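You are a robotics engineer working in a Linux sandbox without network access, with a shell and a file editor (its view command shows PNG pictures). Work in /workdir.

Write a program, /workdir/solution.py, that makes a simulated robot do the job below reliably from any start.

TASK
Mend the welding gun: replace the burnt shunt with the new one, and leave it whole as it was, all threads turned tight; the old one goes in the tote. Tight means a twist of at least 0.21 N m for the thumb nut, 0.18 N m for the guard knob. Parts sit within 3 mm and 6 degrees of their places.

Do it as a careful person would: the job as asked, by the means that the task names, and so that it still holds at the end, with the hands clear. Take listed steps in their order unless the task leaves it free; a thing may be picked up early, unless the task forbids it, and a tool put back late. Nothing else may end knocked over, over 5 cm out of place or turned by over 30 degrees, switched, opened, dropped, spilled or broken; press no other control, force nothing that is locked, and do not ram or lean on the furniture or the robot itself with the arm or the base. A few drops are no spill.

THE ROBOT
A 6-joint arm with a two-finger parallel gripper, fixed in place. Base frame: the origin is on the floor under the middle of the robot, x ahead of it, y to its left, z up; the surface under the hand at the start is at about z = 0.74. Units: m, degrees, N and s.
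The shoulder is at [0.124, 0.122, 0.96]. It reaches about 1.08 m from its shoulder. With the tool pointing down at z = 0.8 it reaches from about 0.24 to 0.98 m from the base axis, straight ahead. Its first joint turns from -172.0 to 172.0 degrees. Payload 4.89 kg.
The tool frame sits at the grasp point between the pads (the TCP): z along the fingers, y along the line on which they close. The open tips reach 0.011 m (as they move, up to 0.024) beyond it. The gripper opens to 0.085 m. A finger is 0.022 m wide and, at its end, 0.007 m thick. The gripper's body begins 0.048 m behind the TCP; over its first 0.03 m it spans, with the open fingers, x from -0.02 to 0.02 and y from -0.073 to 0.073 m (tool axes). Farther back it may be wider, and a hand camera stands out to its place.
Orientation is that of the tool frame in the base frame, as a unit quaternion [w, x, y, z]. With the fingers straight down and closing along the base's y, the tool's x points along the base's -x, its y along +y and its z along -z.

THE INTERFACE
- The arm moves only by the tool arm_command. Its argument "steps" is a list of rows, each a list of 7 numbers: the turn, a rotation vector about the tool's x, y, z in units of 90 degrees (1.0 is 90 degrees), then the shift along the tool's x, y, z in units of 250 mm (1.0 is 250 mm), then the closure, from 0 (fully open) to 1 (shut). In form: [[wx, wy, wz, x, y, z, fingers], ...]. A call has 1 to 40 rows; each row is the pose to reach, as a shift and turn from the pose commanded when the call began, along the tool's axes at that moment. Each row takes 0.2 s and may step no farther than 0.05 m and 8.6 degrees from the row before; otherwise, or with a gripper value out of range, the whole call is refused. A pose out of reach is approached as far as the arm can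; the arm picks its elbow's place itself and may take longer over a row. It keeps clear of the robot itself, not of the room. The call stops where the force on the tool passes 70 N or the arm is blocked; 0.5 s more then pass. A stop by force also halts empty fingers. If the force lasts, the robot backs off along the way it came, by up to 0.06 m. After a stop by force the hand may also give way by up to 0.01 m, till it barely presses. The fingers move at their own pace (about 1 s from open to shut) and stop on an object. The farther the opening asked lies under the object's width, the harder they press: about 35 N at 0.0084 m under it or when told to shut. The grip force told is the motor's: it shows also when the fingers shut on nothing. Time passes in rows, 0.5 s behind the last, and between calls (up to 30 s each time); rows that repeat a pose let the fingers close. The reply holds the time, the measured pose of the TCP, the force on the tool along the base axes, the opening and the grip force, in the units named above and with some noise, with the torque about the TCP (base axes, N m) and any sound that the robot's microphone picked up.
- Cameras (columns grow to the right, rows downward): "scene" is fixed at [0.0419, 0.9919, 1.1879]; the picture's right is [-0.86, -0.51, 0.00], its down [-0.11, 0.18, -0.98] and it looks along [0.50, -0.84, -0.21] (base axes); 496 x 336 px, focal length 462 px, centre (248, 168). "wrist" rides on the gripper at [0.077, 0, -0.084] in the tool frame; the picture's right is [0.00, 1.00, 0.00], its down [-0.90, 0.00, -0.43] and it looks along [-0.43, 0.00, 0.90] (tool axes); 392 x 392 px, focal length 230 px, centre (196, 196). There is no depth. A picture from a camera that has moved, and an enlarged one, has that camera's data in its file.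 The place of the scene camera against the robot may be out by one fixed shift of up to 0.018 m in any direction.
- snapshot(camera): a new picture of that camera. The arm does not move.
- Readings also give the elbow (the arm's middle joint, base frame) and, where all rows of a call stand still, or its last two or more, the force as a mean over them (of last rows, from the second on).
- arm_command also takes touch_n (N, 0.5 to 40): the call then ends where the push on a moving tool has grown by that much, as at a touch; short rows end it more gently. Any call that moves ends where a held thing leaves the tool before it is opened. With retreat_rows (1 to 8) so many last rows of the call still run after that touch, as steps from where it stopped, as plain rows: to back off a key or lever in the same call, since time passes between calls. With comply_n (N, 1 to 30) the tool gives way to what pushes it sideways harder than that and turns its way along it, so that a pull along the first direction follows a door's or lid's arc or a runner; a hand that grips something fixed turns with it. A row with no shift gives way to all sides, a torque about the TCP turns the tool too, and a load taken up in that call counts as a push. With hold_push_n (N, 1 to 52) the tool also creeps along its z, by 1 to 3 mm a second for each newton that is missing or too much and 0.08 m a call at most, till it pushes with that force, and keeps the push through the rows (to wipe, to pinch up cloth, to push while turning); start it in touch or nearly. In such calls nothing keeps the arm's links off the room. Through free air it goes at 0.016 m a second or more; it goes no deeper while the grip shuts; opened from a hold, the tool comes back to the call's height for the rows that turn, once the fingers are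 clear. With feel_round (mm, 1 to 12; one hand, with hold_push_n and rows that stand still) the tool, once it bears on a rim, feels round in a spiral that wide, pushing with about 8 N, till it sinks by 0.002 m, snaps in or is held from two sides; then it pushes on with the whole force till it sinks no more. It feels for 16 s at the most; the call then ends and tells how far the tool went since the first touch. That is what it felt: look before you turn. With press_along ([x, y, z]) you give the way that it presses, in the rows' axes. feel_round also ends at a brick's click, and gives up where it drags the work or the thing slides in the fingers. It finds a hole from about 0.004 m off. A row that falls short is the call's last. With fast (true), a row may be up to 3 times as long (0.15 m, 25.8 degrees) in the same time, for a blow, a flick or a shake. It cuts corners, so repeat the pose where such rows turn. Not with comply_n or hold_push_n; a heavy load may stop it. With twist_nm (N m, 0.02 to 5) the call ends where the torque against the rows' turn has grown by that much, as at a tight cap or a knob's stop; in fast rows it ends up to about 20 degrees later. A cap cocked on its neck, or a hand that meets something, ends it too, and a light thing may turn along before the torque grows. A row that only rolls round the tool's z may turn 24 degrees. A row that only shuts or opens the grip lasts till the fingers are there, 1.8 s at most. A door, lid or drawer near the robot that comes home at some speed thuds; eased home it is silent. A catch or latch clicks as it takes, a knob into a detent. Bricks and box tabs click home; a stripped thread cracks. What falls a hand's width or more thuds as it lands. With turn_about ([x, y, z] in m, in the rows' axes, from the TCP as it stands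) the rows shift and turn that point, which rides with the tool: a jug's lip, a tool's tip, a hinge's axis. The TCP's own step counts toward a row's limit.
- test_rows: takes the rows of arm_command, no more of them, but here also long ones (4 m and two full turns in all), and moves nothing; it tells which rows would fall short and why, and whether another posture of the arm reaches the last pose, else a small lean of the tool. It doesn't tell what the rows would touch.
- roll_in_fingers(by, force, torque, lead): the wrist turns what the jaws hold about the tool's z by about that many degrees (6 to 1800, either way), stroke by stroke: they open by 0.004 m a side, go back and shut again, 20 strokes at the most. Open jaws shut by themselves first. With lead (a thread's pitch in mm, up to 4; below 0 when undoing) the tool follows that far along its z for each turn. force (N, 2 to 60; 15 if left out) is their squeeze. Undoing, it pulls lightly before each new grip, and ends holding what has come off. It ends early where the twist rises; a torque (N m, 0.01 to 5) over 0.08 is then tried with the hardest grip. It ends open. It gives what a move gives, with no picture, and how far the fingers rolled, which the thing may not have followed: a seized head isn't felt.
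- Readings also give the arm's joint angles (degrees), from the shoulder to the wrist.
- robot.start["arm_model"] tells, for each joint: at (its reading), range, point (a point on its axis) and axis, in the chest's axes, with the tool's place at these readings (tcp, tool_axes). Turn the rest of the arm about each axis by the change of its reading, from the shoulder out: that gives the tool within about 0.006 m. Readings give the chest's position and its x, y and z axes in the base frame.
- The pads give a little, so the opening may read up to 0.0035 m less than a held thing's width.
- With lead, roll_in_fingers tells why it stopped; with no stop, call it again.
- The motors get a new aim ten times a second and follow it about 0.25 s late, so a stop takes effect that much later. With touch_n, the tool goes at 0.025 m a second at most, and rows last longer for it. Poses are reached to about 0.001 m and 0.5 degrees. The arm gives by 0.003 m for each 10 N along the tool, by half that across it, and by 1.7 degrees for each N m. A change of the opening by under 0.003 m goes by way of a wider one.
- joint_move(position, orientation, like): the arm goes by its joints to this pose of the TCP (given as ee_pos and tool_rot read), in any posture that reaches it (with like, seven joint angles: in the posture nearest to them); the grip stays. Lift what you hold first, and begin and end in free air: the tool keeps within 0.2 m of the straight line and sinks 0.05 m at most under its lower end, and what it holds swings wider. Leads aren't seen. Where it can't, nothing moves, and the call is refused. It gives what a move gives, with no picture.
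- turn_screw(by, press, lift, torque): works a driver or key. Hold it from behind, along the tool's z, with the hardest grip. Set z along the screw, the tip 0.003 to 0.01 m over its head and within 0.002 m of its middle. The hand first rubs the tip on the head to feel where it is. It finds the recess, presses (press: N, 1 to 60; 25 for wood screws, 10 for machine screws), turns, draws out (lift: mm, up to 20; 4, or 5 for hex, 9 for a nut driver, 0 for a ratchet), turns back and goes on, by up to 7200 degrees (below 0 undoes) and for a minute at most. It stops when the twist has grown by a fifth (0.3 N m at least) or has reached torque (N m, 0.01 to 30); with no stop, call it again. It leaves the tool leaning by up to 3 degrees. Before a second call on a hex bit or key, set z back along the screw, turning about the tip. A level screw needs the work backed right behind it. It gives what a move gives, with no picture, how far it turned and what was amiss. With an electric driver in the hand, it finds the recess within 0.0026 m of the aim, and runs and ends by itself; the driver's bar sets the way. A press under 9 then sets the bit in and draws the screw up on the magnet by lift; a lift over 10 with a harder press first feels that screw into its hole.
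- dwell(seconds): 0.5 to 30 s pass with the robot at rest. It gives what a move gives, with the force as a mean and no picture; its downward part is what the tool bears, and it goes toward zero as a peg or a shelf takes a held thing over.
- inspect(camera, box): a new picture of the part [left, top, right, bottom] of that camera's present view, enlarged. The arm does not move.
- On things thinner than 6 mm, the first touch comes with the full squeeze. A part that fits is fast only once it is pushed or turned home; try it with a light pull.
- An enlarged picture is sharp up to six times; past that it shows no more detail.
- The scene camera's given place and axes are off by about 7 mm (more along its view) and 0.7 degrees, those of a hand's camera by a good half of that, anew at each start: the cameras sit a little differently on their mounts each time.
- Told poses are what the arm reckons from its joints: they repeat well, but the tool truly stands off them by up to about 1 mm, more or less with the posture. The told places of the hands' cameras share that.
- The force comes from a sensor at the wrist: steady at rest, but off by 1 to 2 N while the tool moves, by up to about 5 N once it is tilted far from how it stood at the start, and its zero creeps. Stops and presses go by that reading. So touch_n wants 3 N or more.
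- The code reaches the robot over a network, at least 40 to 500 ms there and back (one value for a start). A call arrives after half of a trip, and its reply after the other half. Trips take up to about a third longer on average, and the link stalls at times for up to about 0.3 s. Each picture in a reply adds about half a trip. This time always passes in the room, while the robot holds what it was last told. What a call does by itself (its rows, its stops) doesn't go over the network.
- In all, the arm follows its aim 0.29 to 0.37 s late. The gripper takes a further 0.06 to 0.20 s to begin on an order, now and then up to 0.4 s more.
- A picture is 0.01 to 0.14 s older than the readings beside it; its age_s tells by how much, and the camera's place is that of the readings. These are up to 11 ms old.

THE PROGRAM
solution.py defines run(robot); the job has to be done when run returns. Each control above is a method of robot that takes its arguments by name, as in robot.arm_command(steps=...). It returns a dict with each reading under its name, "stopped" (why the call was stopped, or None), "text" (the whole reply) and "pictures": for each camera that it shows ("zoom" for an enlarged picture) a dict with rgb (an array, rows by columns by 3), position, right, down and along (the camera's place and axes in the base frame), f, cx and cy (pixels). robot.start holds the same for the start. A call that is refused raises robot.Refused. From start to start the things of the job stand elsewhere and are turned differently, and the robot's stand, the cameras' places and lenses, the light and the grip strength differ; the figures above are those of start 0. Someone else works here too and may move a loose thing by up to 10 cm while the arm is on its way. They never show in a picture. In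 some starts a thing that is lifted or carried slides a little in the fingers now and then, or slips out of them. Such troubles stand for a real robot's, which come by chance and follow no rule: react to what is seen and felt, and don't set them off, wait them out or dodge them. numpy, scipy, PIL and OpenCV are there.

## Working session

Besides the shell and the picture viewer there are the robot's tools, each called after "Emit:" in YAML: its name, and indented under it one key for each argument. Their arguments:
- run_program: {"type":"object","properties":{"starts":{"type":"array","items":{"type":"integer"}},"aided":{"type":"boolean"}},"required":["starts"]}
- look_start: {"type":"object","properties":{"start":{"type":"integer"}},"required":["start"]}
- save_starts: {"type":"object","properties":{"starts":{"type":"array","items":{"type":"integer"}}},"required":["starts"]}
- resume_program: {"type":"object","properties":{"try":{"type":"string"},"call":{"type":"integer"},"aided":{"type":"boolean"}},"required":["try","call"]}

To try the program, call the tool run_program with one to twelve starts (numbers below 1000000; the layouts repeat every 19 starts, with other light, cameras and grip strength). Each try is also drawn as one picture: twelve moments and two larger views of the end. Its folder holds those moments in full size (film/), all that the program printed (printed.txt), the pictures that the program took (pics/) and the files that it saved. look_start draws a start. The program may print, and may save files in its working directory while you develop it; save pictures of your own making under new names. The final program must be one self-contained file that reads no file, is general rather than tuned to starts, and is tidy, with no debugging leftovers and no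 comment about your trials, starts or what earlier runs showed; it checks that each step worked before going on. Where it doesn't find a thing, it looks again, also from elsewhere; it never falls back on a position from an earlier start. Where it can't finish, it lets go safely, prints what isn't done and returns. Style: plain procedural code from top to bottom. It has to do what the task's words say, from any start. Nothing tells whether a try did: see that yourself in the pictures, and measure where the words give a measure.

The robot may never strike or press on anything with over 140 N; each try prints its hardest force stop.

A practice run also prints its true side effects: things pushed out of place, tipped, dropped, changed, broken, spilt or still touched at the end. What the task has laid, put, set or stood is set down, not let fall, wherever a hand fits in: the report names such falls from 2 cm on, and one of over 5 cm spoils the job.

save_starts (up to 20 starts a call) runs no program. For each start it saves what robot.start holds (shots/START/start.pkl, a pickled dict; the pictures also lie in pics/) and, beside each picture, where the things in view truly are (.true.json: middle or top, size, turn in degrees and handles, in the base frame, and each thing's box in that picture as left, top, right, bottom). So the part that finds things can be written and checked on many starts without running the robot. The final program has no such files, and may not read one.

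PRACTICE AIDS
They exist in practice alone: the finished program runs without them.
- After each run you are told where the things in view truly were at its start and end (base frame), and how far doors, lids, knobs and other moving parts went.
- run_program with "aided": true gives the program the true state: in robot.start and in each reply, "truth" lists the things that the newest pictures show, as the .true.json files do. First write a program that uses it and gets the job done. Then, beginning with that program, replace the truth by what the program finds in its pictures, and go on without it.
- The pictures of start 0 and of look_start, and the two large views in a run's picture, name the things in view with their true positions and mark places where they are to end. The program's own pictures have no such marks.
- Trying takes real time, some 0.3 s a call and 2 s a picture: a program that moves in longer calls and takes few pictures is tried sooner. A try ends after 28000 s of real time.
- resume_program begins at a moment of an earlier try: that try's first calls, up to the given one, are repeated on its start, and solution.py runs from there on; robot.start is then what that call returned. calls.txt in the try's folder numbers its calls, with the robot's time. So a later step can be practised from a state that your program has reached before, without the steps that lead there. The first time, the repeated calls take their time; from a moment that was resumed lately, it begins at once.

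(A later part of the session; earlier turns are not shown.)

```bash
cd /workdir/dev; sed -n 720,1282p main.py
```

```text
    bounds = [*np.add.outer(point[:2], (-0.07, 0.07)), now.gun[2, 3] + np.array([0.01, 0.16]),
              (-180, 180), (-60, 60), (-20, 200)]
    fits = [differential_evolution(cost, bounds, popsize=30, maxiter=150, tol=0.001, seed=seed, polish=False,
                                   vectorized=True, updating="deferred") for seed in range(6)]
    best = min(fits, key=lambda result: result.fun).x
    if DEBUG: print(sorted((round(float(f.fun) * 1e3, 1), round(f.x[3])) for f in fits))
    return nudge([*best[:3], *Rotation.from_euler("xyz", best[3:], degrees=True).as_rotvec()]) @ pose(*-middle)


def locate(part):
    """Guesses, likeliest first, at the pose of a part that has fallen."""
    open_for(part)
    views = overview(part.memory.ends)
    maps = [evidence(part, old, new) for old, new in zip(part.memory.views, views)]
    points = likely_points(part, views, maps)
    if part.kind.is_round:
        return [pose(*point, now.work_yaw) @ pose(z=-part.kind.top / 2) for point in points]
    return [fit_silhouettes(part.kind, views, maps, point) for point in points[:1]]


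def level_place(part, guess):
    """Look down on a guessed place; give the part's own if it lies level there, else None."""
    near = pose(*guess[:3, 3], heading(guess))
    station = near[:2, 3] - 0.05 * pose(yaw=now.work_yaw)[:2, 0]
    travel(leaning(pointing_down(*station, now.gun[2, 3] + 0.22, now.work_yaw)))
    place = look_closely(part, near, 0.025, (-0.012, -0.006, 0.0, 0.006, 0.012))
    if place is None or tilt(place) > (10 if part.kind.is_round else 15):
        return None
    levels = now.gun[2, 3] + np.array([0.0] + [box[4] for box in FIXTURES + SEATED_SHUNT])
    level = levels[np.argmin(abs(levels - place[2, 3]))]
    return pose(*place[:2, 3], level if abs(level - place[2, 3]) < 0.004 else place[2, 3], heading(place))


# ---------------------------------------------------------------- finding the gun

def gun_from_scene():
    """Where the fixed camera sees the most yellow at the guard's height, within the arm's reach."""
    view = make_view(now.robot.snapshot(camera="scene")["pictures"]["scene"])
    axis = np.arange(-0.9, 0.9, 0.005)
    grid = lattice(axis, axis, BENCH_Z + 0.11).reshape(len(axis), len(axis), 3)
    rgb = sample(view.image, project(view, grid))
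    yellow = is_yellow(rgb) * (rgb[..., 1] - rgb[..., 2])
    yellow = cv2.GaussianBlur(yellow * (abs(norm(grid[..., :2], axis=2) - 0.65) < 0.25), (0, 0), 8)
    return grid[np.unravel_index(np.argmax(yellow), yellow.shape)][:2]


def find_gun():
    """Find the guard with the wrist camera; the teal transformer tells which way round the gun stands."""
    guard = now.parts["guard"]
    x, y = gun_from_scene()
    ahead = np.degrees(np.arctan2(*now.robot.start["ee_pos"][1::-1]))
    stations = [(np.hypot(x, y) - 0.03, np.degrees(np.arctan2(y, x)))]
    stations += [(0.6, ahead + side) for side in (0, 30, -30, 60, -60)]
    for distance, bearing in stations:
        go(pose(yaw=bearing) @ pointing_down(distance, 0, BENCH_Z + 0.36, 180))
        view = look()
        place = find(view, guard, pose(*now.tool[:2, 3], BENCH_Z + guard.offset[2]), 0.3, lifts=(-0.004, 0.004))
        if place is not None:
            place = pose(*place[:2, 3], BENCH_Z + guard.offset[2], heading(place))

            def teal(gun):
                top = lattice(np.linspace(0.03, 0.11, 9), np.linspace(0.07, 0.16, 9), SHELF[2])
                return np.mean(sample(view.image, project(view, apply(gun, top))[None]) @ [-1, 2, -1])

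            set_gun(max((place @ pose(z=-guard.offset[2], yaw=turn) for turn in (0, 180)), key=teal))
            return
    raise Setback("the gun is nowhere to be seen")


def set_gun(gun):
    now.gun = gun
    now.work_yaw = min((heading(gun), heading(gun) + 180), key=lambda yaw: abs(wrist_angle(pose(*gun[:3, 3], yaw))))
    for part in now.parts.values():
        part.seat = pose(*apply(gun, part.offset), now.work_yaw)
        if part.on_gun:
            part.place = part.seat


def feel_height():
    """Touch the guard's top to learn the true height of the work."""
    set_opening(0.008)
    top = now.parts["guard"].offset[2] + GUARD.top
    touch = pointing_down(*apply(now.gun, (-0.045, 0, top + FINGER_REACH)), now.work_yaw)
    travel(raised(touch, 0.035))
    if not lower(raised(touch, -0.03)):
        raise Setback("the guard was not felt")
    set_gun(raised(now.gun, now.tool[2, 3] - touch[2, 3]))
    rise()
    set_opening(FULL_OPENING)


def calibrate():
    """Fit the wrist camera's error and the gun's place to the guard's outline in views from all round."""
    guard = now.parts["guard"]
    views, mounts = [], []
    for station in [(0, 0, 0.23, -90), (0, 0, 0.23, 90), (0, 0, 0.23, 0), (0, 0, 0.185, 0),
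                    (0.1, 0.25, 0.38, 0), (0.1, -0.25, 0.38, 0)]:
        travel(pose(*now.gun[:3, 3], now.work_yaw) @ pointing_down(*station))
        tool = now.tool
        views.append(look())
        mounts.append(inv(tool) @ views[-1].told)
    now.mount[:3, 3] = np.mean(mounts, axis=0)[:3, 3]
    now.mount[:3, :3] = Rotation.from_matrix(np.array(mounts)[:, :3, :3]).mean().as_matrix()

    def unpack(values):
        return now.camera_error @ nudge(values[:6] / 1000), pose(values[6] / 1000, values[7] / 1000, 0, values[8] / 10)

    def misfits(values):
        error, change = unpack(values)
        return np.concatenate([misfit(view, guard.seat @ change, edges, view.told @ error)
                               for view, edges in zip(views, traced)])

    values = np.zeros(9)
    for reach in (16, 10, 6, 3, 2, 2):
        error, change = unpack(values)
        for view in views:
            view.camera = view.told @ error
        traced = [trace(view, GUARD, guard.seat @ change, reach) for view in views]
        values = least_squares(misfits, values, loss="cauchy", f_scale=reach / 6).x
    if np.sum(abs(misfits(values)) < 0.8) < 0.5 * len(views) * len(GUARD.edges):
        raise Setback("the guard's outline does not fit the pictures")
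    now.camera_error, change = unpack(values)
    set_gun(guard.seat @ change @ inv(guard.seat) @ now.gun)
    return views[-2:]


def survey():
    """Find the gun, the new shunt and the tote."""
    find_gun()
    feel_height()
    views = calibrate()
    for part, side in ((now.parts["tote"], -0.3), (now.parts["new shunt"], 0.3)):
        found = [find(view, part, now.gun, 0.55) for view in views]
        found = [place for place in found if place is not None]
        part.place = found[0] if found else now.gun @ pose(y=side)
        if not found and not seek(part):
            raise Setback(f"the {part.name} is nowhere to be seen")


# ---------------------------------------------------------------- taking and setting down

def shut_on(part):
    """Grip the part; a nut or washer by its flats, since its corners give a poor hold."""
    kind = part.kind
    for remaining in reversed(range(3)):
        set_opening(kind.shut_to)
        width = now.reading["opening"]
        fits = abs(width - kind.width) < 0.005
        if fits and (width < kind.flats or not remaining):
            return
        set_opening(open_width(kind))
        if not fits:
            raise Setback(f"the fingers shut to {1000 * width:.0f} mm, which is not the {part.name}")
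        roll(15 if now.reading["joint angles"][6] > -100 else -15, 0.0)


def take_hold(part, hold):
    now.held, now.hold, now.grip, part.on_gun = part, hold, now.reading["opening"], False


def comes_free(part):
    """Try to lift the held part off its stud; where it is fast, ease back and let go."""
    start = now.tool
    if not move(raised(start, part.kind.pin + 0.004), step=0.002, touch_n=6 if part.kind.pitch else 15):
        return True
    move(start)
    leave_on_gun(part)
    return False


def leave_on_gun(part):
    release()
    part.on_gun, part.place = True, raised(part.seat, part.gap)


def release():
    part, now.held = now.held, None
    part.place = pose(*(now.tool @ now.hold)[:3, 3], heading(now.tool @ now.hold))
    set_opening(open_width(part.kind))


def hover_height(kind):
    """How far above the grasp the fingertips are clear of the part."""
    return kind.size[2] + FINGER_REACH - kind.hold[2, 3] + 0.008


def most_upright(hold):
    """How well the hand could set down a part held so (0 is best), and the least roll about its length then left."""
    def awkwardness(angle):
        x_up, y_up, z_up = (turned(about_x=angle) @ inv(hold))[2, :3]
        return abs(angle) / 180 + 5 * np.clip([-0.35 - x_up, abs(y_up) - 0.4, z_up + 0.64], 0, None).sum()

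    return min((awkwardness(angle), angle) for angle in range(-180, 180, 10))


def askew_grasps(part, lying):
    """The tool poses, each with its merit and opening, from which the part can be gripped as it lies."""
    for middle, line, width in part.kind.handles:
        for x, y, z in (lying[:3, :3] @ line, -lying[:3, :3] @ line):
            upright = pointing_down(*apply(lying, middle), np.degrees(np.arctan2(y, x)) + 90)
            slope = np.degrees(np.arcsin(np.clip(z, -0.5, 0.5)))
            for lean in (0,) if part.kind.is_round else (0, -10, -20, 15, 30):
                tool = upright @ turned(about_x=-slope) @ turned(about_y=lean) @ pose(z=-0.012)
                drawbacks = (0.01 * most_upright(inv(tool) @ lying)[0] + 2e-5 * abs(lean) + 0.1 * abs(middle[0])
                             + 0.2 * max(0.0, abs(z) - 0.6))
                yield ease(part, lying, tool, width + 0.018) - drawbacks, tool, width + 0.018


def fetch(part, lying):
    """Grip a part that lies askew, and stand it on the open bench as upright as the hand can."""
    kind, spot = part.kind, free_spot(part)
    memory = picture_way(part, lying, spot)
    _, grasp, opening = max(askew_grasps(part, lying), key=lambda option: option[0])
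    now.blocked.append(grasp)           # should this fail, the hand will come another way
    set_opening(opening)
    travel(grasp @ pose(z=-0.06))
    if lower(grasp):
        move(now.tool @ pose(z=-0.002))
    if norm((now.tool - grasp)[:3, 3]) > 0.014:
        move(grasp @ pose(z=-0.06), step=0.005)
        raise Setback(f"the fingers met something beside the {part.name}")
    set_opening(0.0)
    start = now.tool
    if now.reading["opening"] > 0.003:
        take_hold(part, inv(start) @ lying)
    doubt = 0.01 + kind.size[0] / 2     # it may swing down in the fingers
    if now.held is None or move(raised(start, carry_height() + doubt - start[2, 3]), step=0.004, touch_n=15):
        move(start, step=0.004, touch_n=15)
        now.held = None
        set_opening(opening)
        move(grasp @ pose(z=-0.06), step=0.005)
        raise Setback(f"the {part.name} did not come away")
    now.blocked.pop()
    part.memory = memory
    left = most_upright(now.hold)[1]
    now.hold = now.hold @ turned(about_x=-left)
    set_down(part, spot, doubt)
    if kind.is_round or abs(left) > 125:
        push_over(part)


def push_over(part):
    """Brush over a part that has just been let go, so that it falls over if it stands on edge or on its head."""
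    if part.kind.is_round and now.grip > 0.7 * part.kind.width:     # it was held across its rim
        roll(90 if now.reading["joint angles"][6] > 0 else -90, 0.0)
    height = part.kind.top + 0.007 if part.kind.is_round else 0.025
    pushing = pointing_down(*now.tool[:2, 3], now.gun[2, 3] + height + FINGER_REACH, heading(now.tool))
    move(pushing, step=0.005, touch_n=8)
    move(pushing @ pose(y=0.04), step=0.005, touch_n=8)


def recover(part):
    """Find a part that has fallen, and see to it that it stands level where the hand can take it."""
    guesses = locate(part)
    places = (level_place(part, guess) for guess in [*guesses, part.memory.place])
    place = next((place for place in places if place is not None), None)
    seated = place is not None and norm((place - part.seat)[:3, 3]) < 0.004
    if place is not None and (part.kind.is_round or seated or place[2, 3] < now.gun[2, 3] + 0.006):
        part.place, part.on_gun = place, seated
    elif place is not None or guesses:
        try:
            fetch(part, guesses[0] if place is None else place)
        except Setback:
            if now.held is part or not seek(part):
                raise
        else:
            if not seek(part, 2):
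                raise Setback(f"the {part.name} does not stand level yet")
    elif not seek(part):
        raise Setback(f"the {part.name} is nowhere to be seen")
    part.lost = False


def approach(part, just_seen=False):
    """Bring the open fingers just above the part and measure where it is; give the pose of the grasp."""
    kind = part.kind
    open_for(part)
    for _ in range(TRIES):
        hover = raised(hand_pose(part, part.place, kind.hold), hover_height(kind))
        travel(hover)
        place = look_closely(part, part.place, 0.012 if kind.is_round or part.on_gun else 0.1)
        if place is None and not just_seen:
            just_seen = not part.on_gun and seek(part)
            if just_seen:
                continue
            part.lost = not part.on_gun
            raise Setback(f"the {part.name} is not where it was")
        part.place = part.place if place is None else place
        grasp = hand_pose(part, part.place, kind.hold)
        if apart(grasp, hover) < 0.015 and abs(wrap(heading(grasp) - heading(hover))) < 20:
            go(raised(grasp, hover_height(kind)))
            return grasp
    raise Setback(f"the {part.name} does not stay in one place")


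def reach_down(part, grasp):
    if lower(grasp) and now.tool[2, 3] > grasp[2, 3] + 0.002:
        now.blocked.append(now.tool)
        raise Setback(f"the fingers met something beside the {part.name}")


def new_grip(axis, wrist):
    """Turn the open hand by whole facets to about this wrist angle, with the TCP at the place `axis`."""
    roll(FACET * round((now.reading["joint angles"][6] - wrist) / FACET), axis[2, 3] - now.tool[2, 3])
    if apart(now.tool, axis) > 0.0008 or tilt(now.tool) > 0.8:
        move(pointing_down(*axis[:3, 3], heading(now.tool)))


def stroke(part, direction):
    """One swing of the wrist on a thread, upward (1) or downward (-1); tell whether the twist stopped it."""
    kind = part.kind
    new_grip(raised(part.seat @ inv(kind.hold), part.gap), direction * SWING)
    shut_on(part)
    turn = now.reading["joint angles"][6] + direction * SWING
    part.gap = min(part.gap + kind.pitch * turn / 360, kind.thread)
    part.place = raised(part.seat, part.gap)
    return roll(turn, kind.pitch * turn / 360, twist_nm=0.3 if direction < 0 else 2.0)


def unscrew(part):
    """Undo it stroke by stroke; near the thread's end, try after each whether it comes away."""
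    kind = part.kind
    for _ in range(15):
        stroke(part, 1)
        if part.gap < kind.thread - kind.pitch / 2:
            set_opening(open_width(kind))
            continue
        take_hold(part, kind.hold)
        if comes_free(part):
            return
    raise Setback(f"the {part.name} does not come off its thread")


def record_stud(part):
    """A nut or the knob shows exactly where its stud is, and so where the parts under it belong."""
    for other in now.parts.values():
        if other.kind.is_round and other.offset[:2] == part.offset[:2]:
            other.seat = pose(*part.place[:2, 3], other.seat[2, 3], now.work_yaw)
    front, rear = (now.parts[name].seat[:3, 3] for name in ("front nut", "rear nut"))
    yaw = np.degrees(np.arctan2(*(rear - front)[1::-1]))
    shunt = now.parts["new shunt"]
    shunt.seat = pose(*(front + rear)[:2] / 2, shunt.seat[2, 3], yaw)


def take(part, destination):
    """Get the part into the hand and clear of its stud."""
    if now.held is part:
        return
    was_lost = part.lost
    if was_lost:
        recover(part)
    part.memory = picture_way(part, part.place, destination)
    reach_down(part, approach(part, was_lost))
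    part.memory.place, on_gun = part.place, part.on_gun
    if on_gun and part.kind.pitch:
        record_stud(part)
        unscrew(part)
    else:
        shut_on(part)
        take_hold(part, part.kind.hold)
        if on_gun and not comes_free(part):
            raise Setback(f"the {part.name} sticks on its studs")


def foot_height(place):
    """How far the held part's underside is above this place."""
    return (now.tool @ now.hold)[2, 3] - place[2, 3]


def set_down(part, place, doubt=0.0):
    """Lower the held part till it bears, and let go only if that is at about the place's height."""
    goal = hand_pose(part, place, now.hold)
    sag = 0.01 + 0.12 * part.kind.size[0] + doubt       # how much lower it may hang if it has slid
    travel(raised(goal, sag + 0.005))
    if not lower(raised(goal, -0.008 - doubt)) or foot_height(place) > sag:
        now.blocked.append(now.tool)
        raise Setback(f"the {part.name} found no level place to stand")
    release()
    part.place[2, 3] = place[2, 3]


def park(part):
    """Lay the part aside; the rear washer has its shortest way to the transformer's top."""
    spot = pose(*apply(now.gun, SHELF), now.work_yaw)
    if part.name != "rear washer" or any(apart(spot, tool) < 0.03 for tool in now.blocked):
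        spot = free_spot(part)
    take(part, spot)
    set_down(part, spot)
    rise()


def discard(part):
    """Lay the part in the tote, which is looked at again from just above its rim."""
    tote = now.parts["tote"]
    take(part, tote.place)
    now.aside = tote.name
    for _ in range(TRIES):
        travel(raised(hand_pose(part, tote.place, now.hold), TOTE.top + 0.025))
        place = look_closely(tote, tote.place, 0.12)
        if place is None:
            seek(tote)
            continue
        moved, tote.place = apart(place, tote.place), place
        if moved < 0.008:
            set_down(part, raised(place, TOTE_FLOOR))
            rise()
            break
    now.aside = None
    if now.held is part:
        raise Setback("the tote does not stay in one place")
    place = look_closely(part, part.place, 0.03)
    if place is None or apart(place, tote.place) > 0.04:
        raise Setback(f"the {part.name} is not seen in the tote")


# ---------------------------------------------------------------- putting together

def measure_hold(part):
    """See how the part sits in the fingers; where it has not slid, only its sideways place is in doubt."""
    usual = now.tool @ part.kind.hold
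    place = look_closely(part, now.tool @ now.hold, 0.012, (0.002, -0.001, -0.004, -0.007, -0.01))
    if place is None or tilt(place @ inv(usual)) > 8:
        raise Setback(f"the {part.name} does not sit well in the fingers")
    if part.kind.is_round and tilt(place @ inv(usual)) < 3.5 and abs(place[2, 3] - usual[2, 3]) < 0.002:
        level = look_closely(part, usual, 0.012)
        place = place if level is None else level
    now.hold = inv(now.tool) @ place


def slip_on(part):
    """Lower the held part over its stud, as far as its seat or the start of its thread."""
    kind = part.kind
    rest = raised(part.seat, kind.thread if kind.pitch else 0.0)
    margin = 0.002 if kind.pitch else 0.003
    for _ in range(3):
        travel(raised(hand_pose(part, part.seat, now.hold), kind.pin + 0.008 + 0.04 * kind.size[0]))
        measure_hold(part)
        goal = hand_pose(part, rest, now.hold)
        go(raised(goal, part.seat[2, 3] + kind.pin + 0.005 - rest[2, 3]))
        lower(raised(goal, -0.005))
        if foot_height(rest) > margin:
            command([[0] * 6] * 5, hold_push_n=8, feel_round=4)
            if foot_height(rest) > margin:
                move(raised(now.tool, 0.002))
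                lower(raised(now.tool, -foot_height(rest) - 0.005))
        if abs(foot_height(rest)) <= margin:
            return
        go(raised(now.tool, kind.pin + 0.014 - foot_height(part.seat)), step=0.004)
    raise Setback(f"the {part.name} does not go onto its stud")


def start_thread(part):
    """Turn the held part back and then on under a light push, and try it with a light pull."""
    for wrist in (-SWING, SWING):
        axis = pose(*(now.tool @ now.hold)[:3, 3])
        goal = axis @ pose(yaw=now.reading["joint angles"][6] - wrist) @ inv(axis) @ now.tool
        move(goal, pivot=now.hold[:3, 3], hold_push_n=5)
    part.gap = part.kind.thread - part.kind.pitch * 2 * SWING / 360
    if comes_free(part):
        raise Setback(f"the {part.name} did not take on its thread")


def tighten(part):
    """Run it down by quick strokes; the last turns are made by feel, till the twist is reached twice over."""
    kind = part.kind
    seated = part.seat @ inv(kind.hold)
    while part.gap > 1.5 * kind.pitch:
        stopped = stroke(part, -1)
        set_opening(open_width(kind))
        if stopped:
            break
    reached = 0
    for _ in range(12):
        new_grip(raised(seated, min(part.gap, kind.pitch) / 2), 0)
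        reading = note(now.robot.roll_in_fingers(by=720, force=20, torque=kind.torque, lead=1000 * kind.pitch))
        set_opening(open_width(kind))
        reached = reached + 1 if "rose to the torque" in reading["text"] else 0
        if reached == 2:
            part.gap = 0.0
            return
    raise Setback(f"the {part.name} does not get tight")


def check_seat(part):
    """Look whether the part sits where it belongs."""
    kind = part.kind
    go(raised(now.tool, hover_height(kind)))
    travel(raised(hand_pose(part, part.seat, kind.hold), hover_height(kind)))
    place = look_closely(part, part.seat, 0.006, (0.0, 0.003))
    if place is None or norm(place[:3, 3] - part.seat[:3, 3]) > 0.003 or tilt(place) > 5:
        raise Setback(f"the {part.name} is not seen on its seat")
    part.place = part.seat


def fit(part):
    kind = part.kind
    if now.held is part:
        park(part)
    if not part.on_gun:
        take(part, part.seat)
        slip_on(part)
        if kind.pitch:
            start_thread(part)
        else:
            leave_on_gun(part)
    elif kind.pitch:
        reach_down(part, approach(part))
    if kind.pitch:
        tighten(part)
    check_seat(part)


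# ---------------------------------------------------------------- the job

def persist(action, *arguments):
    """Carry out one step, beginning anew from above after a setback."""
    for attempt in range(TRIES):
        try:
            if attempt and now.gun is not None:
                rise()
            return action(*arguments)
        except Setback as why:
            if attempt == TRIES - 1:
                raise
            print(f"Trying again: {why}.")


def withdraw():
    """Set down whatever is held and take the hand up and away from the gun."""
    if now.held is not None:
        persist(park, now.held)
    rise()
    travel(pointing_down(*apply(now.gun, (-0.05, 0, 0.3)), now.work_yaw))


def run(robot):
    start = robot.start
    now.robot, now.closure, now.held, now.gun, now.aside, now.blocked = robot, 0.0, None, None, None, []
    note(start)
    now.shoulder = np.add(start["chest position"], start["arm_model"]["point"][0])
    now.lens = make_view(start["pictures"]["wrist"])
    now.mount, now.camera_error = inv(now.tool) @ now.lens.told, np.eye(4)
    now.parts = {name: Record(name=name, kind=kind, offset=offset, place=None, gap=0.0, lost=False,
                              on_gun=name not in ("new shunt", "tote"))
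                 for name, kind, offset in PARTS}

    fasteners = ["knob", "guard", "front nut", "rear nut", "front washer", "rear washer"]
    steps = [("find the gun, the tote and the new shunt", survey)]
    steps += [(f"take off the {name}", park, now.parts[name]) for name in fasteners]
    steps += [("lay the burnt shunt in the tote", discard, now.parts["burnt shunt"])]
    steps += [(f"fit the {name}", fit, now.parts[name]) for name in ["new shunt", *reversed(fasteners)]]
    try:
        while steps:
            persist(*steps[0][1:])
            print(f"Done: {steps.pop(0)[0]}.")
    except (Setback, robot.Refused) as why:
        print(f"Stopped: {why}. Not done: {'; '.join(step[0] for step in steps)}.")
    try:
        if now.gun is not None:
            withdraw()
    except (Setback, robot.Refused) as why:
        print(f"The hand could not be taken clear: {why}.")
```

```bash
cd /workdir/dev; cat harness.py; echo ------; cat drop_lib.py; echo ------; cat mkexp.py; echo -----; cat build.sh; echo ----; cat ed.py
```

```text
# ================= development harness (never part of the final file) =================
import pickle as _pk
_LOG = []
import builtins as _bi
_F = open("log.txt", "w")
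def print(*a):
    _bi.print(*a, file=_F, flush=True)
    if not str(a[0]).startswith(("   ", "Done")): _bi.print(*a)
    if str(a[0]).startswith("Done"):
        _bi.print(f"   STATE at call {now.robot.n}", file=_F, flush=True)
        st = {k: getattr(now, k) for k in ("gun", "work_yaw", "mount", "camera_error", "shoulder", "closure")}
        st["parts"] = {n: {k: getattr(p, k) for k in ("place", "seat", "gap", "lost", "on_gun")} for n, p in now.parts.items()}
        _pk.dump(st, open(f"state_{now.robot.n}.pkl", "wb"))
class _Proxy:
    def __init__(self, robot):
        self._r = robot; self.start = robot.start; self.Refused = robot.Refused; self.truth = robot.start.get("truth"); self.n = 0
    def __getattr__(self, name):
        f = getattr(self._r, name)
        def call(**kw):
            r = f(**kw); self.n += 1
            if r.get("truth"): self.truth = r["truth"]
            if "ee_pos" in r:
                o = {k: v for k, v in kw.items() if k != "steps"}
                extra = [l for l in r["text"].split("\n") if not l.startswith(("time_s", "ee_pos", "tool_rot", "force", "mean force", "wrist_t", "opening", "grip_f", "joint", "elbow", "chest"))]
                q = r["tool_rot"]; R = Rotation.from_quat([*q[1:], q[0]]).as_matrix()
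                print(f"   #{self.n} t{r['time_s']:.0f} {name[:4]}{len(kw.get('steps', []))} {o or ''} p{r['ee_pos']} h{heading(R):.1f} tl{tilt(R):.1f} j7 {r['joint angles'][6]} F{r.get('mean force', r['force'])} Tz{r['wrist_torque'][2]} o{r['opening']}", " | ".join(extra).replace("the force on the tool changed by as much as was asked","TOUCH").replace("; the commanded pose now lies on the row's line, as far along as the tool got","")[:300])
            return r
        return call
def _truth(kind, place):
    key = {id(KNOB): "knob", id(NUT): "nut", id(WASHER): "washer", id(GUARD): "shunt guard", id(NEW_SHUNT): "new shunt", id(BURNT_SHUNT): "burnt", id(TOTE): "tote"}[id(kind)]
    out = []
    for t in now.robot.truth or []:
        if key in t["name"]:
            c = np.array(t.get("centre", t.get("top")), float); c[2] = t["foot_top_z"][0] if "foot_top_z" in t else c[2] - 0.004
            out.append((norm(c - place[:3, 3]), np.round((place[:3, 3] - c) * 1e3, 1).tolist(), round(float(wrap(heading(place) - t["yaw"] - (0 if kind is TOTE else 90), 180)), 1), t.get("tilt")))
    return min(out, key=lambda o: o[0])[1:] if out else None
_refine, _candidates, _hand_view, _run, _calibrate, _measure_hold, _find = refine, candidates, hand_view, run, calibrate, measure_hold, find
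def hand_view(picture, tool, opening):
    view = _hand_view(picture, tool, opening); view.index = len(_LOG)
    _LOG.append(dict(n=now.robot.n, pic=picture, tool=tool, opening=opening, error=now.camera_error, truth=now.robot.truth, fits=[], asks=[]))
    return view
def candidates(view, kind, near, radius, swing):
    c = _candidates(view, kind, near, radius, swing); now.scores.update({id(p): s for s, p in c}); now.keep += c; return c
def refine(view, kind, place, free):
    r = _refine(view, kind, place, free); now.tried.append((now.scores[id(place)], *r)); return r
def find(view, part, near, radius, swing=90, lifts=(0.0,)):
    now.scores, now.tried, now.keep = {}, [], []
    place = _find(view, part, near, radius, swing, lifts)
    name = [k for k, v in globals().items() if v is part.kind and k.isupper()][0]
    _LOG[view.index]["asks"].append((name, near, radius, swing, lifts, place, view.camera, view.seen > 0.5))
    show = [t for t in now.tried if t[1] is place] or now.tried[:1]
    rest = max([min(1, t[0] / max(t[3], .01)) + t[2] for t in now.tried if show and apart(t[1], show[0][1]) > 0.002] + [0])
    for s, p, sup, vis in show:
        _LOG[view.index]["fits"].append((name, p))
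        print(f"   @{view.index} {part.name} {'OK' if place is not None else 'NONE'} r{radius:.3f} free={len(lifts) > 1} score{s:.2f} sup{sup:.2f} vis{vis:.2f} merit{min(1, s / max(vis, .01)) + sup:.2f} next{rest:.2f} at{np.round(p[:3, 3], 4).tolist()} h{heading(p):.1f} tl{tilt(p):.1f} err{_truth(part.kind, p)}")
    if not show: print(f"   @{view.index} {part.name} NONE no candidates")
    return place
def calibrate():
    v = _calibrate(); e = now.camera_error
    print("   CAL", np.round(e[:3, 3] * 1e3, 1), np.round(Rotation.from_matrix(e[:3, :3]).as_rotvec(degrees=True), 2), "gun", np.round(now.gun[:3, 3], 4), round(heading(now.gun), 2), _truth(GUARD, now.parts["guard"].seat))
    return v
def measure_hold(part):
    _measure_hold(part); d = now.hold @ inv(part.kind.hold)
    print("   HOLD", part.name, np.round((now.hold - part.kind.hold)[:3, 3] * 1e3, 1), np.round(Rotation.from_matrix(d[:3, :3]).as_rotvec(degrees=True), 1))
_locate, _askew = locate, askew_grasps
_DROPS = []
def _true_all(part):
    key = {"knob": "knob", "guard": "shunt guard", "burnt shunt": "burnt", "new shunt": "new shunt"}.get(part.name, part.name.split()[-1])
    return [(np.round(apply(inv(now.gun), t["centre"]), 3).tolist(), round(float(wrap(t["yaw"] + 90 - heading(now.gun)))), t.get("tilt")) for t in now.robot.truth or [] if key in t["name"] and "centre" in t]
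def locate(part):
    g = _locate(part)
    _DROPS.append(dict(name=part.name, before=[v.index for v in part.memory.views], after=list(range(len(_LOG) - 4, len(_LOG))), ends=part.memory.ends, place=part.memory.place, gun=now.gun, truth=now.robot.truth, guesses=g))
    _pk.dump(_DROPS, open("drops.pkl", "wb"))
    print("   LOCATE", part.name, [(np.round(apply(inv(now.gun) @ p, (0, 0, part.kind.size[2] / 2)), 3).tolist(), np.round(Rotation.from_matrix((inv(now.gun) @ p)[:3, :3]).as_euler("xyz", degrees=True)).tolist()) for p in g], "TRUE", _true_all(part))
    return g
def askew_grasps(part, lying):
    o = list(_askew(part, lying)); m, tool, w = max(o, key=lambda o: o[0]); r = inv(now.gun) @ tool
    print("   FETCH", part.name, "merit", round(m, 4), "tcp", np.round(r[:3, 3], 3).tolist(), "h", round(heading(r)), "tilt", round(tilt(r)), "w", w, "upright", np.round(most_upright(inv(tool) @ lying), 2))
    return o
import os as _os, random as _random
_RNG = _random.Random(_os.urandom(4))
_STRESS = {}
_INJ = Record(left=None, count=0)
_take_hold, _command = take_hold, command
def take_hold(part, hold):
    _take_hold(part, hold)
    p, longest = _STRESS.get(part.name.split()[-1], (0, 0))
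    _INJ.left = _RNG.uniform(0.03, longest) if _INJ.count < 4 and not part.lost and _RNG.random() < p else None
def command(rows, **options):
    if now.held is not None and _INJ.left is not None and "hold_push_n" not in options:
        steps = norm(np.diff(np.vstack([[0, 0, 0], np.array(rows)[:, 3:]]), axis=0), axis=1).cumsum()
        if steps[-1] > _INJ.left:
            k = int(np.argmax(steps > _INJ.left)); part = now.held
            wide = float(1 - open_width(part.kind) / FULL_OPENING)
            out = [[*(np.divide(row[:3], 90)), *(np.divide(row[3:], 0.25)), now.closure if i < k else wide] for i, row in enumerate((rows + rows[-1:] * 2)[:min(40, k + 2)])]
            note(now.robot.arm_command(steps=np.array(out).tolist(), **options))
            print("DROP", part.name, "at", np.round(apply(inv(now.gun) @ now.tool @ now.hold, (0, 0, 0)), 3))
            now.held, _INJ.left = None, None; _INJ.count += 1
            part.place, part.lost = pose(*now.tool[:2, 3], now.gun[2, 3], heading(now.tool @ now.hold)), True
            set_opening(open_width(part.kind))
            _command([[0, 0, 0, 0, 0, -0.003]] * 3)
            raise Setback(f"the {part.name} was let go on purpose")
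        _INJ.left -= steps[-1]
    return _command(rows, **options)
def run(robot):
    try:
        _run(_Proxy(robot))
    finally:
        _pk.dump(_LOG, open("log.pkl", "wb"))
------
import os, random
def _fling(part, a, b, share):
    """Carry from a toward b and let go on the way."""
    pa, pb = hand_pose(part, a, now.hold), hand_pose(part, b, now.hold)
    height = max(carry_height(pb), pa[2, 3])
    line = pb[:3, 3] - pa[:3, 3]; line[2] = 0; length = norm(line); unit = line / length
    lead = min(0.08, share * length)
    start = pose(*(unit * (share * length - lead))) @ raised(pa, height - pa[2, 3])
    travel(start)
    if share == 0:
        return _drop(part)
    d = inv(now.tool)[:3, :3] @ unit
    shut, wide = now.closure, float(1 - open_width(part.kind) / FULL_OPENING)
    rows = [[0, 0, 0, *(d * lead * k / 2 / 0.25), shut if k < 3 else wide] for k in (1, 2, 3)]
    note(now.robot.arm_command(steps=np.array(rows + rows[-1:]).tolist()))
    _drop(part)

def cycle(name, other, shares):
    part = now.parts[name]
    for k, share in enumerate(shares):
        try:
            persist(take, part, other if k == 0 else part.seat)
        except Setback as why:
            print("RESULT FAIL", k - 1, why); return False
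        if k: print("RESULT ok", k - 1, "t", now.reading["time_s"])
        try:
            if share is not None:
                _fling(part, part.seat, other, share)
        except Setback as why:
            print("natural", why)
    persist(park, part)
    return True
------
# mkexp.py run call exp.py  -> solution.py for resume_program
import sys, glob, base64
run=glob.glob(f'/workdir/runs/{sys.argv[1]}*')[0]
blob=base64.b64encode(open(f'{run}/state_{sys.argv[2]}.pkl','rb').read()).decode()
setup='''

def _restore(robot):
    import base64
    st = _pk.loads(base64.b64decode(%r))
    robot = _Proxy(robot)
    now.robot, now.held, now.aside, now.blocked = robot, None, None, []
    note(robot.start)
    now.lens = make_view(robot.snapshot(camera="wrist")["pictures"]["wrist"])
    now.parts = {name: Record(name=name, kind=kind, offset=offset, **st["parts"][name]) for name, kind, offset in PARTS}
    del st["parts"]
    now.__dict__.update(st)


def _drop(part):
    """Let go as a slip would."""
    now.held = None
    part.place, part.lost = pose(*now.tool[:2, 3], now.gun[2, 3], heading(now.tool @ now.hold)), True
    print("DROP", part.name, "at", np.round(apply(inv(now.gun) @ now.tool @ now.hold, (0, 0, 0)), 3))
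    set_opening(open_width(part.kind))
    command([[0, 0, 0, 0, 0, -0.003]] * 3)


def run(robot):
    _restore(robot)
    try:
        experiment()
    except Setback as why:
        print("GAVE UP", why)
    finally:
        _pk.dump(_LOG, open("log.pkl", "wb"))

''' % blob
open('/workdir/solution.py','w').write(open('main.py').read()+open('harness.py').read()+setup+open(sys.argv[3]).read())
-----
#!/bin/sh
cd /workdir/dev
if [ "$1" = final ]; then cp main.py ../solution.py; else cat main.py harness.py > ../solution.py; fi
python -m py_compile ../solution.py && rm -rf ../__pycache__
----
class Ed:
    def __init__(self, path='main.py'):
        self.path = path; self.s = open(path).read()
    def rep(self, old, new):
        assert self.s.count(old) == 1, (self.s.count(old), old)
        self.s = self.s.replace(old, new)
    def func(self, name, new):
        import re
        m = re.search(r'^def ' + name + r'\(.*?(?=^\S|\Z)', self.s, re.S | re.M) if False else None
        i = self.s.index('\ndef ' + name + '(') + 1
        j = self.s.find('\n\n\n', i)
        j = len(self.s) if j < 0 else j + 1
        self.s = self.s[:i] + new.lstrip('\n') + (self.s[j:] if new.strip() else self.s[j + 2:])
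    def save(self):
        open(self.path, 'w').write(self.s)
```

```bash
cd /workdir/dev; cat t_edge.py; echo ------; cat t_fk.py; echo ------; cat show.py; echo; cat drops.py; echo -----; cat refit.py; ls ../runs | tail -30
```

```text
import sys,time
from off import *
KNOB.drums=[(0.008,0,0.009),(0.015,0.009,0.023)][::-1]; NUT.drums=[(0.0147,0,0.018)]; WASHER.drums=[(0.0155,0,0.01)]
def unit(v): return v/norm(v,axis=-1,keepdims=True)
def edge_field(image):
    slope = (cv2.Sobel(image, -1, 1, 0) + 1j * cv2.Sobel(image, -1, 0, 1)) / 8
    doubled = (slope ** 2).sum(-1)
    return doubled / (abs(doubled) + (1 + 0.025 * image.mean(-1)) ** 2)
AROUND=np.concatenate([np.linspace(90,450,25),[90]*2,np.linspace(90,-90,13),[-90]*3])
DEPTH=np.concatenate([[1]*25,[1/3,-1/3],[-1]*13,[-1/3,1/3,1]])
def outlines(kind, view, middles, axes):
    sight=unit(view.camera[:3,3]-middles); side=unit(np.cross(axes,sight)); front=np.cross(side,axes)
    near=np.sign((sight*axes).sum(1,keepdims=True))
    ring=np.cos(np.radians(AROUND))[:,None]*front[:,None]+np.sin(np.radians(AROUND))[:,None]*side[:,None]
    return [project(view,middles[:,None]+r*ring+((lo+hi-kind.top+(hi-lo)*near*DEPTH)/2)[...,None]*axes[:,None]) for r,lo,hi in kind.drums]
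def axis_of(v): return np.column_stack([np.sin(v[3])*np.cos(v[4]),np.sin(v[3])*np.sin(v[4]),np.cos(v[3])])
def fit(kind, views, point, zr=0.02):
    fields=[]
    for view in views:
        mm=pixels_per_metre(view,pose(*point))/1000
        f=edge_field(cv2.GaussianBlur(view.image,(0,0),0.25*mm)*np.float32(mm/1.5)/np.float32(1))
        g=cv2.GaussianBlur(view.image,(0,0),0.25*mm)
        slope=(cv2.Sobel(g,-1,1,0)+1j*cv2.Sobel(g,-1,0,1))/8*mm
        d=(slope**2).sum(-1); f=d/(abs(d)+(GA+GB*g.mean(-1))**2)
        fields.append(cv2.GaussianBlur(np.dstack([f.real,f.imag,kind.tint(g)]).astype(np.float32)*view.seen[...,None],(0,0),0.4*mm))
    def support(values,both=False):
        total=length=col=0
        for view,field in zip(views,fields):
            lines=outlines(kind,view,values[:3].T,axis_of(values)); mid=(lines[0].min(1,keepdims=True)+lines[0].max(1,keepdims=True))/2
            col=col+sum(sample(field,mid+k*(lines[0]-mid))[...,2].mean(1) for k in (0.5,0.85))/2/len(views)
            for line in lines:
                step=np.diff(line,axis=1)@[1,1j]
                edge=sample(field,(line[:,1:]+line[:,:-1])/2)@[1,-1j,0]
                total=total-(edge*step**2/(abs(step)+1e-9)).real.sum(1); length=length+abs(step).sum(1)
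        return (total/length+0.6*col) if not both else (total/length,col)
    bounds=[*np.add.outer(point[:2],(-0.015,0.015)),point[2]+np.array([-zr,zr]),(0,np.pi),(-4,4)]
    fits=[differential_evolution(lambda v:-support(v),bounds,popsize=30,maxiter=100,tol=0.002,seed=s,polish=False,vectorized=True,updating="deferred") for s in range(8)]
    best=min(fits,key=lambda r:r.fun)
    return best.x,(sorted(round(-float(f.fun),2) for f in fits),np.round(support(best.x[:,None],True),2).ravel()),fields
GA,GB=6,0.08
KNOB.tint=lambda c:(np.ptp(c,axis=-1)<0.2*c.max(-1)+6)&(c.max(-1)<130)
NUT.tint=lambda c:(c[...,1]>0.97*c[...,2])&(c[...,1]>0.7*c[...,0])&(c[...,0]>0.97*c[...,2])
if __name__=='__main__':
  setup(); T=[]
  for run,idx,kind,key,pt in (('035_start13',[16],KNOB,'knob',0),('035_start13',[33],KNOB,'knob',0),('035_start13',[47],KNOB,'knob',0),('035_start3',[88],WASHER,'washer',0),('035_start11',[118],WASHER,'washer',(0.319,0.555,0.765)),('035_start6',[87],NUT,'nut',(0.411,0.07,0.749)),('035_start12',[102+43],KNOB,'knob',0),
     ('035_start3',[201],KNOB,'knob',1),('035_start3',[200],KNOB,'knob',1),('035_start3',[90],WASHER,'washer',1),('035_start3',[139],WASHER,'washer',1),('035_start6',[111],NUT,'nut',1)):
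    L=pickle.load(open(f'/workdir/runs/{run}/log.pkl','rb')); V=[]
    for i in idx:
        e=L[i]; now.camera_error=e['error']; V.append(hand_view(e['pic'],e['tool'],e['opening']))
    if pt==0: pt=min((t['centre'] for t in e['truth'] if key in t['name']),key=lambda c:norm(np.array(c)-e['asks'][0][1][:3,3]))
    elif pt==1: pt=apply(e['asks'][0][1],(0,0,kind.top/2))
    pt=np.array(pt); t0=time.time(); x,q,F=fit(kind,V,pt,0.004)
    print(run,idx,np.round((x[:3]-pt)*1e3),np.round(axis_of(x[:,None])[0],2),q,round(time.time()-t0,1))
    im=V[0].image.astype('u1').copy()
    for line in outlines(kind,V[0],x[None,:3],axis_of(x[:,None])): cv2.polylines(im,[np.int32(line[0].round())],False,(255,0,255))
    T+=[cv2.resize(a,(200,200),interpolation=cv2.INTER_AREA) for a in (im,np.dstack([norm(F[0][...,:2],axis=2)*255]*2+[F[0][...,2]*255]).astype('u1'))]
  mont(T,6)
------
from off import *
s=pickle.load(open(sorted(glob.glob('/workdir/shots/*/start.pkl'))[0],'rb')); am=s['arm_model']
print(am); print(s['joint angles'], s['chest position'])
now.shoulder=np.add(s["chest position"], am["point"][0])
def wrist(tool):
    middle = apply(tool, (0, 0, -0.242))
    x, y = middle[:2] - now.shoulder[:2]
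    bearing = np.arctan2(y, x) - np.arcsin(0.134 / max(np.hypot(x, y), 0.2))
    across = np.array([-np.sin(bearing), np.cos(bearing), 0])
    link = np.cross(tool[:3, 2], across)
    return middle, link / norm(link), across
def wa(tool):
    x, y, _ = wrist(tool)[1] @ tool[:3, :3]
    return np.degrees(np.arctan2(y, -x))
rng=np.random.default_rng(0)
for _ in range(6):
    d=rng.uniform(-1,1,7)*[40,20,0,20,45,55,150]; T=np.eye(4); P=[]
    for p,a,q in zip(am['point'],am['axis'],d):
        P.append(apply(T,p)+s['chest position']); T=T@pose(*p)@nudge([0,0,0,*(np.radians(q)*np.array(a))])@pose(*-np.array(p))
    tool=pose(*s['chest position'])@T@T4(am['tcp'],np.array(am['tool_axes']).T)
    m,l,a=wrist(tool)
    print(round(tilt(tool)),round(s['joint angles'][6]+d[6],1),round(wa(tool),1),round(wrist_angle(tool),1),np.round(m-0.1*l-0.134*a-P[4],3), np.round(m-0.1*l-P[5],3))
------
# show.py run cols scale idx...
import sys
from off import *
setup(); run=glob.glob(f'/workdir/runs/{sys.argv[1]}*')[0]; L=pickle.load(open(run+'/log.pkl','rb')); T=[]
idx=[]
for a in sys.argv[4:]:
    idx+= list(range(int(a.split('-')[0]),min(len(L),int(a.split('-')[1])+1))) if '-' in a else [int(a)]
sc=float(sys.argv[3])
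for i in idx:
    e=L[i]; now.camera_error=e['error']; v=hand_view(e['pic'],e['tool'],e['opening']); v.seen[:]=1
    im=draw(v,getattr(M,e['fits'][0][0]),e['fits'][0][1],sc) if e['fits'] else draw(v,sc=sc)
    im=im.copy(); cv2.putText(im,f"@{i} #{e['n']}",(3,12),0,0.45,(0,255,0)); T.append(im)
mont(T,int(sys.argv[2]))

# drops.py run [k...] : show before/after/evidence for located drops
import sys
from off import *
def load(run):
    run=glob.glob(f'/workdir/runs/{run}*')[0]; L=pickle.load(open(run+'/log.pkl','rb')); D=pickle.load(open(run+'/drops.pkl','rb'))
    for d in D:
        setup(); now.gun=d['gun']; now.work_yaw=heading(L[d['after'][0]]['tool']); part=now.parts[d['name']]
        def V(i):
            e=L[i]; now.camera_error=e['error']; return hand_view(e['pic'],e['tool'],e['opening'])
        part.memory=Record(ends=d['ends'],place=d['place'],views=[V(i) for i in d['before']])
        yield d,part,[V(i) for i in d['after']]
def truth(d):
    key = {"knob": "knob", "guard": "shunt guard", "burnt shunt": "burnt", "new shunt": "new shunt"}.get(d['name'], d['name'].split()[-1])
    return [t for t in d['truth'] if key in t['name'] and 'centre' in t]
if __name__=='__main__':
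    T=[]
    for k,(d,part,views) in enumerate(load(sys.argv[1])):
        if sys.argv[2:] and str(k) not in sys.argv[2:]: continue
        maps=[evidence(part,o,n) for o,n in zip(part.memory.views,views)]
        g=d['guesses'][0] if d['guesses'] else part.memory.place
        for v,m in zip(views,maps):
            c=project(v,apply(g,(0,0,part.kind.size[2]/2))); r=30 if part.kind.is_round else 65; sc=196/(2*r)
            A=np.array([[sc,0,98-sc*c[0]],[0,sc,98-sc*c[1]]])
            a=cv2.warpAffine(np.clip(v.image,0,255).astype('u1'),A,(196,196)); b=cv2.warpAffine(np.dstack([m*255]*3).astype('u1'),A,(196,196))
            if not part.kind.is_round:
                for x,y in project(v,apply(g,part.kind.skin[:,:3]))@A[:,:2].T+A[:,2]: cv2.circle(b,(int(x),int(y)),1,(255,0,255),-1)
            T+=[a,b]
    mont(T,8)
-----
import sys,time
from drops import *
T=[]; M.DEBUG=len(sys.argv)<3
for run in sys.argv[1:]:
  for k,(d,part,views) in enumerate(load(run.split(':')[0])):
    if ':' in run and str(k) not in run.split(':')[1].split(','): continue
    t0=time.time()
    maps=[evidence(part,o,n) for o,n in zip(part.memory.views,views)]
    pts=likely_points(part,views,maps); t1=time.time()
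    if not pts: print(run,k,'none'); continue
    g=fit_silhouettes(part.kind,views,maps,pts[0]) if not part.kind.is_round else pose(*pts[0])@pose(z=-part.kind.top/2)
    c=apply(g,(0,0,part.kind.size[2]/2)); tr=min(truth(d),key=lambda t:norm(c-t['centre'])) if truth(d) else None
    print(run,k,d['name'],'at',np.round(apply(inv(now.gun),c),3),'err',tr and np.round((c-tr['centre'])*1e3),'pt',tr and np.round((pts[0]-tr['centre'])*1e3),'tilt',round(np.degrees(np.arccos(g[2,2]))),tr and tr['tilt'],'dyaw',tr and round(wrap(heading(g)-tr['yaw']-90,180)),'t',round(t1-t0,1),round(time.time()-t1,1))
    for v,m in zip(views,maps):
        cc=project(v,c); r=30 if part.kind.is_round else 65; sc=196/(2*r)
        A=np.array([[sc,0,98-sc*cc[0]],[0,sc,98-sc*cc[1]]])
        a=cv2.warpAffine(np.clip(v.image,0,255).astype('u1'),A,(196,196)); b=cv2.warpAffine(np.dstack([m*255]*3).astype('u1'),A,(196,196))
        if not part.kind.is_round:
            for x,y in project(v,apply(g,part.kind.skin[:,:3]))@A[:,:2].T+A[:,2]: cv2.circle(b,(int(x),int(y)),1,(255,0,255),-1)
        else: cv2.circle(b,(98,98),2,(255,0,255),-1)
        T+=[a,b]
mont(T,8)
022_start0
023_start0
024_start0
025_start0
026_start0
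027_start0
028_start0
029_start15
029_start18
029_start4
029_start7
030_start0
030_start15
030_start5
030_start7
031_start1
031_start7
031_start8
031_start9
032_start1
033_start1
034_start1
035_start10
035_start11
035_start12
035_start13
035_start14
035_start2
035_start3
035_start6
```

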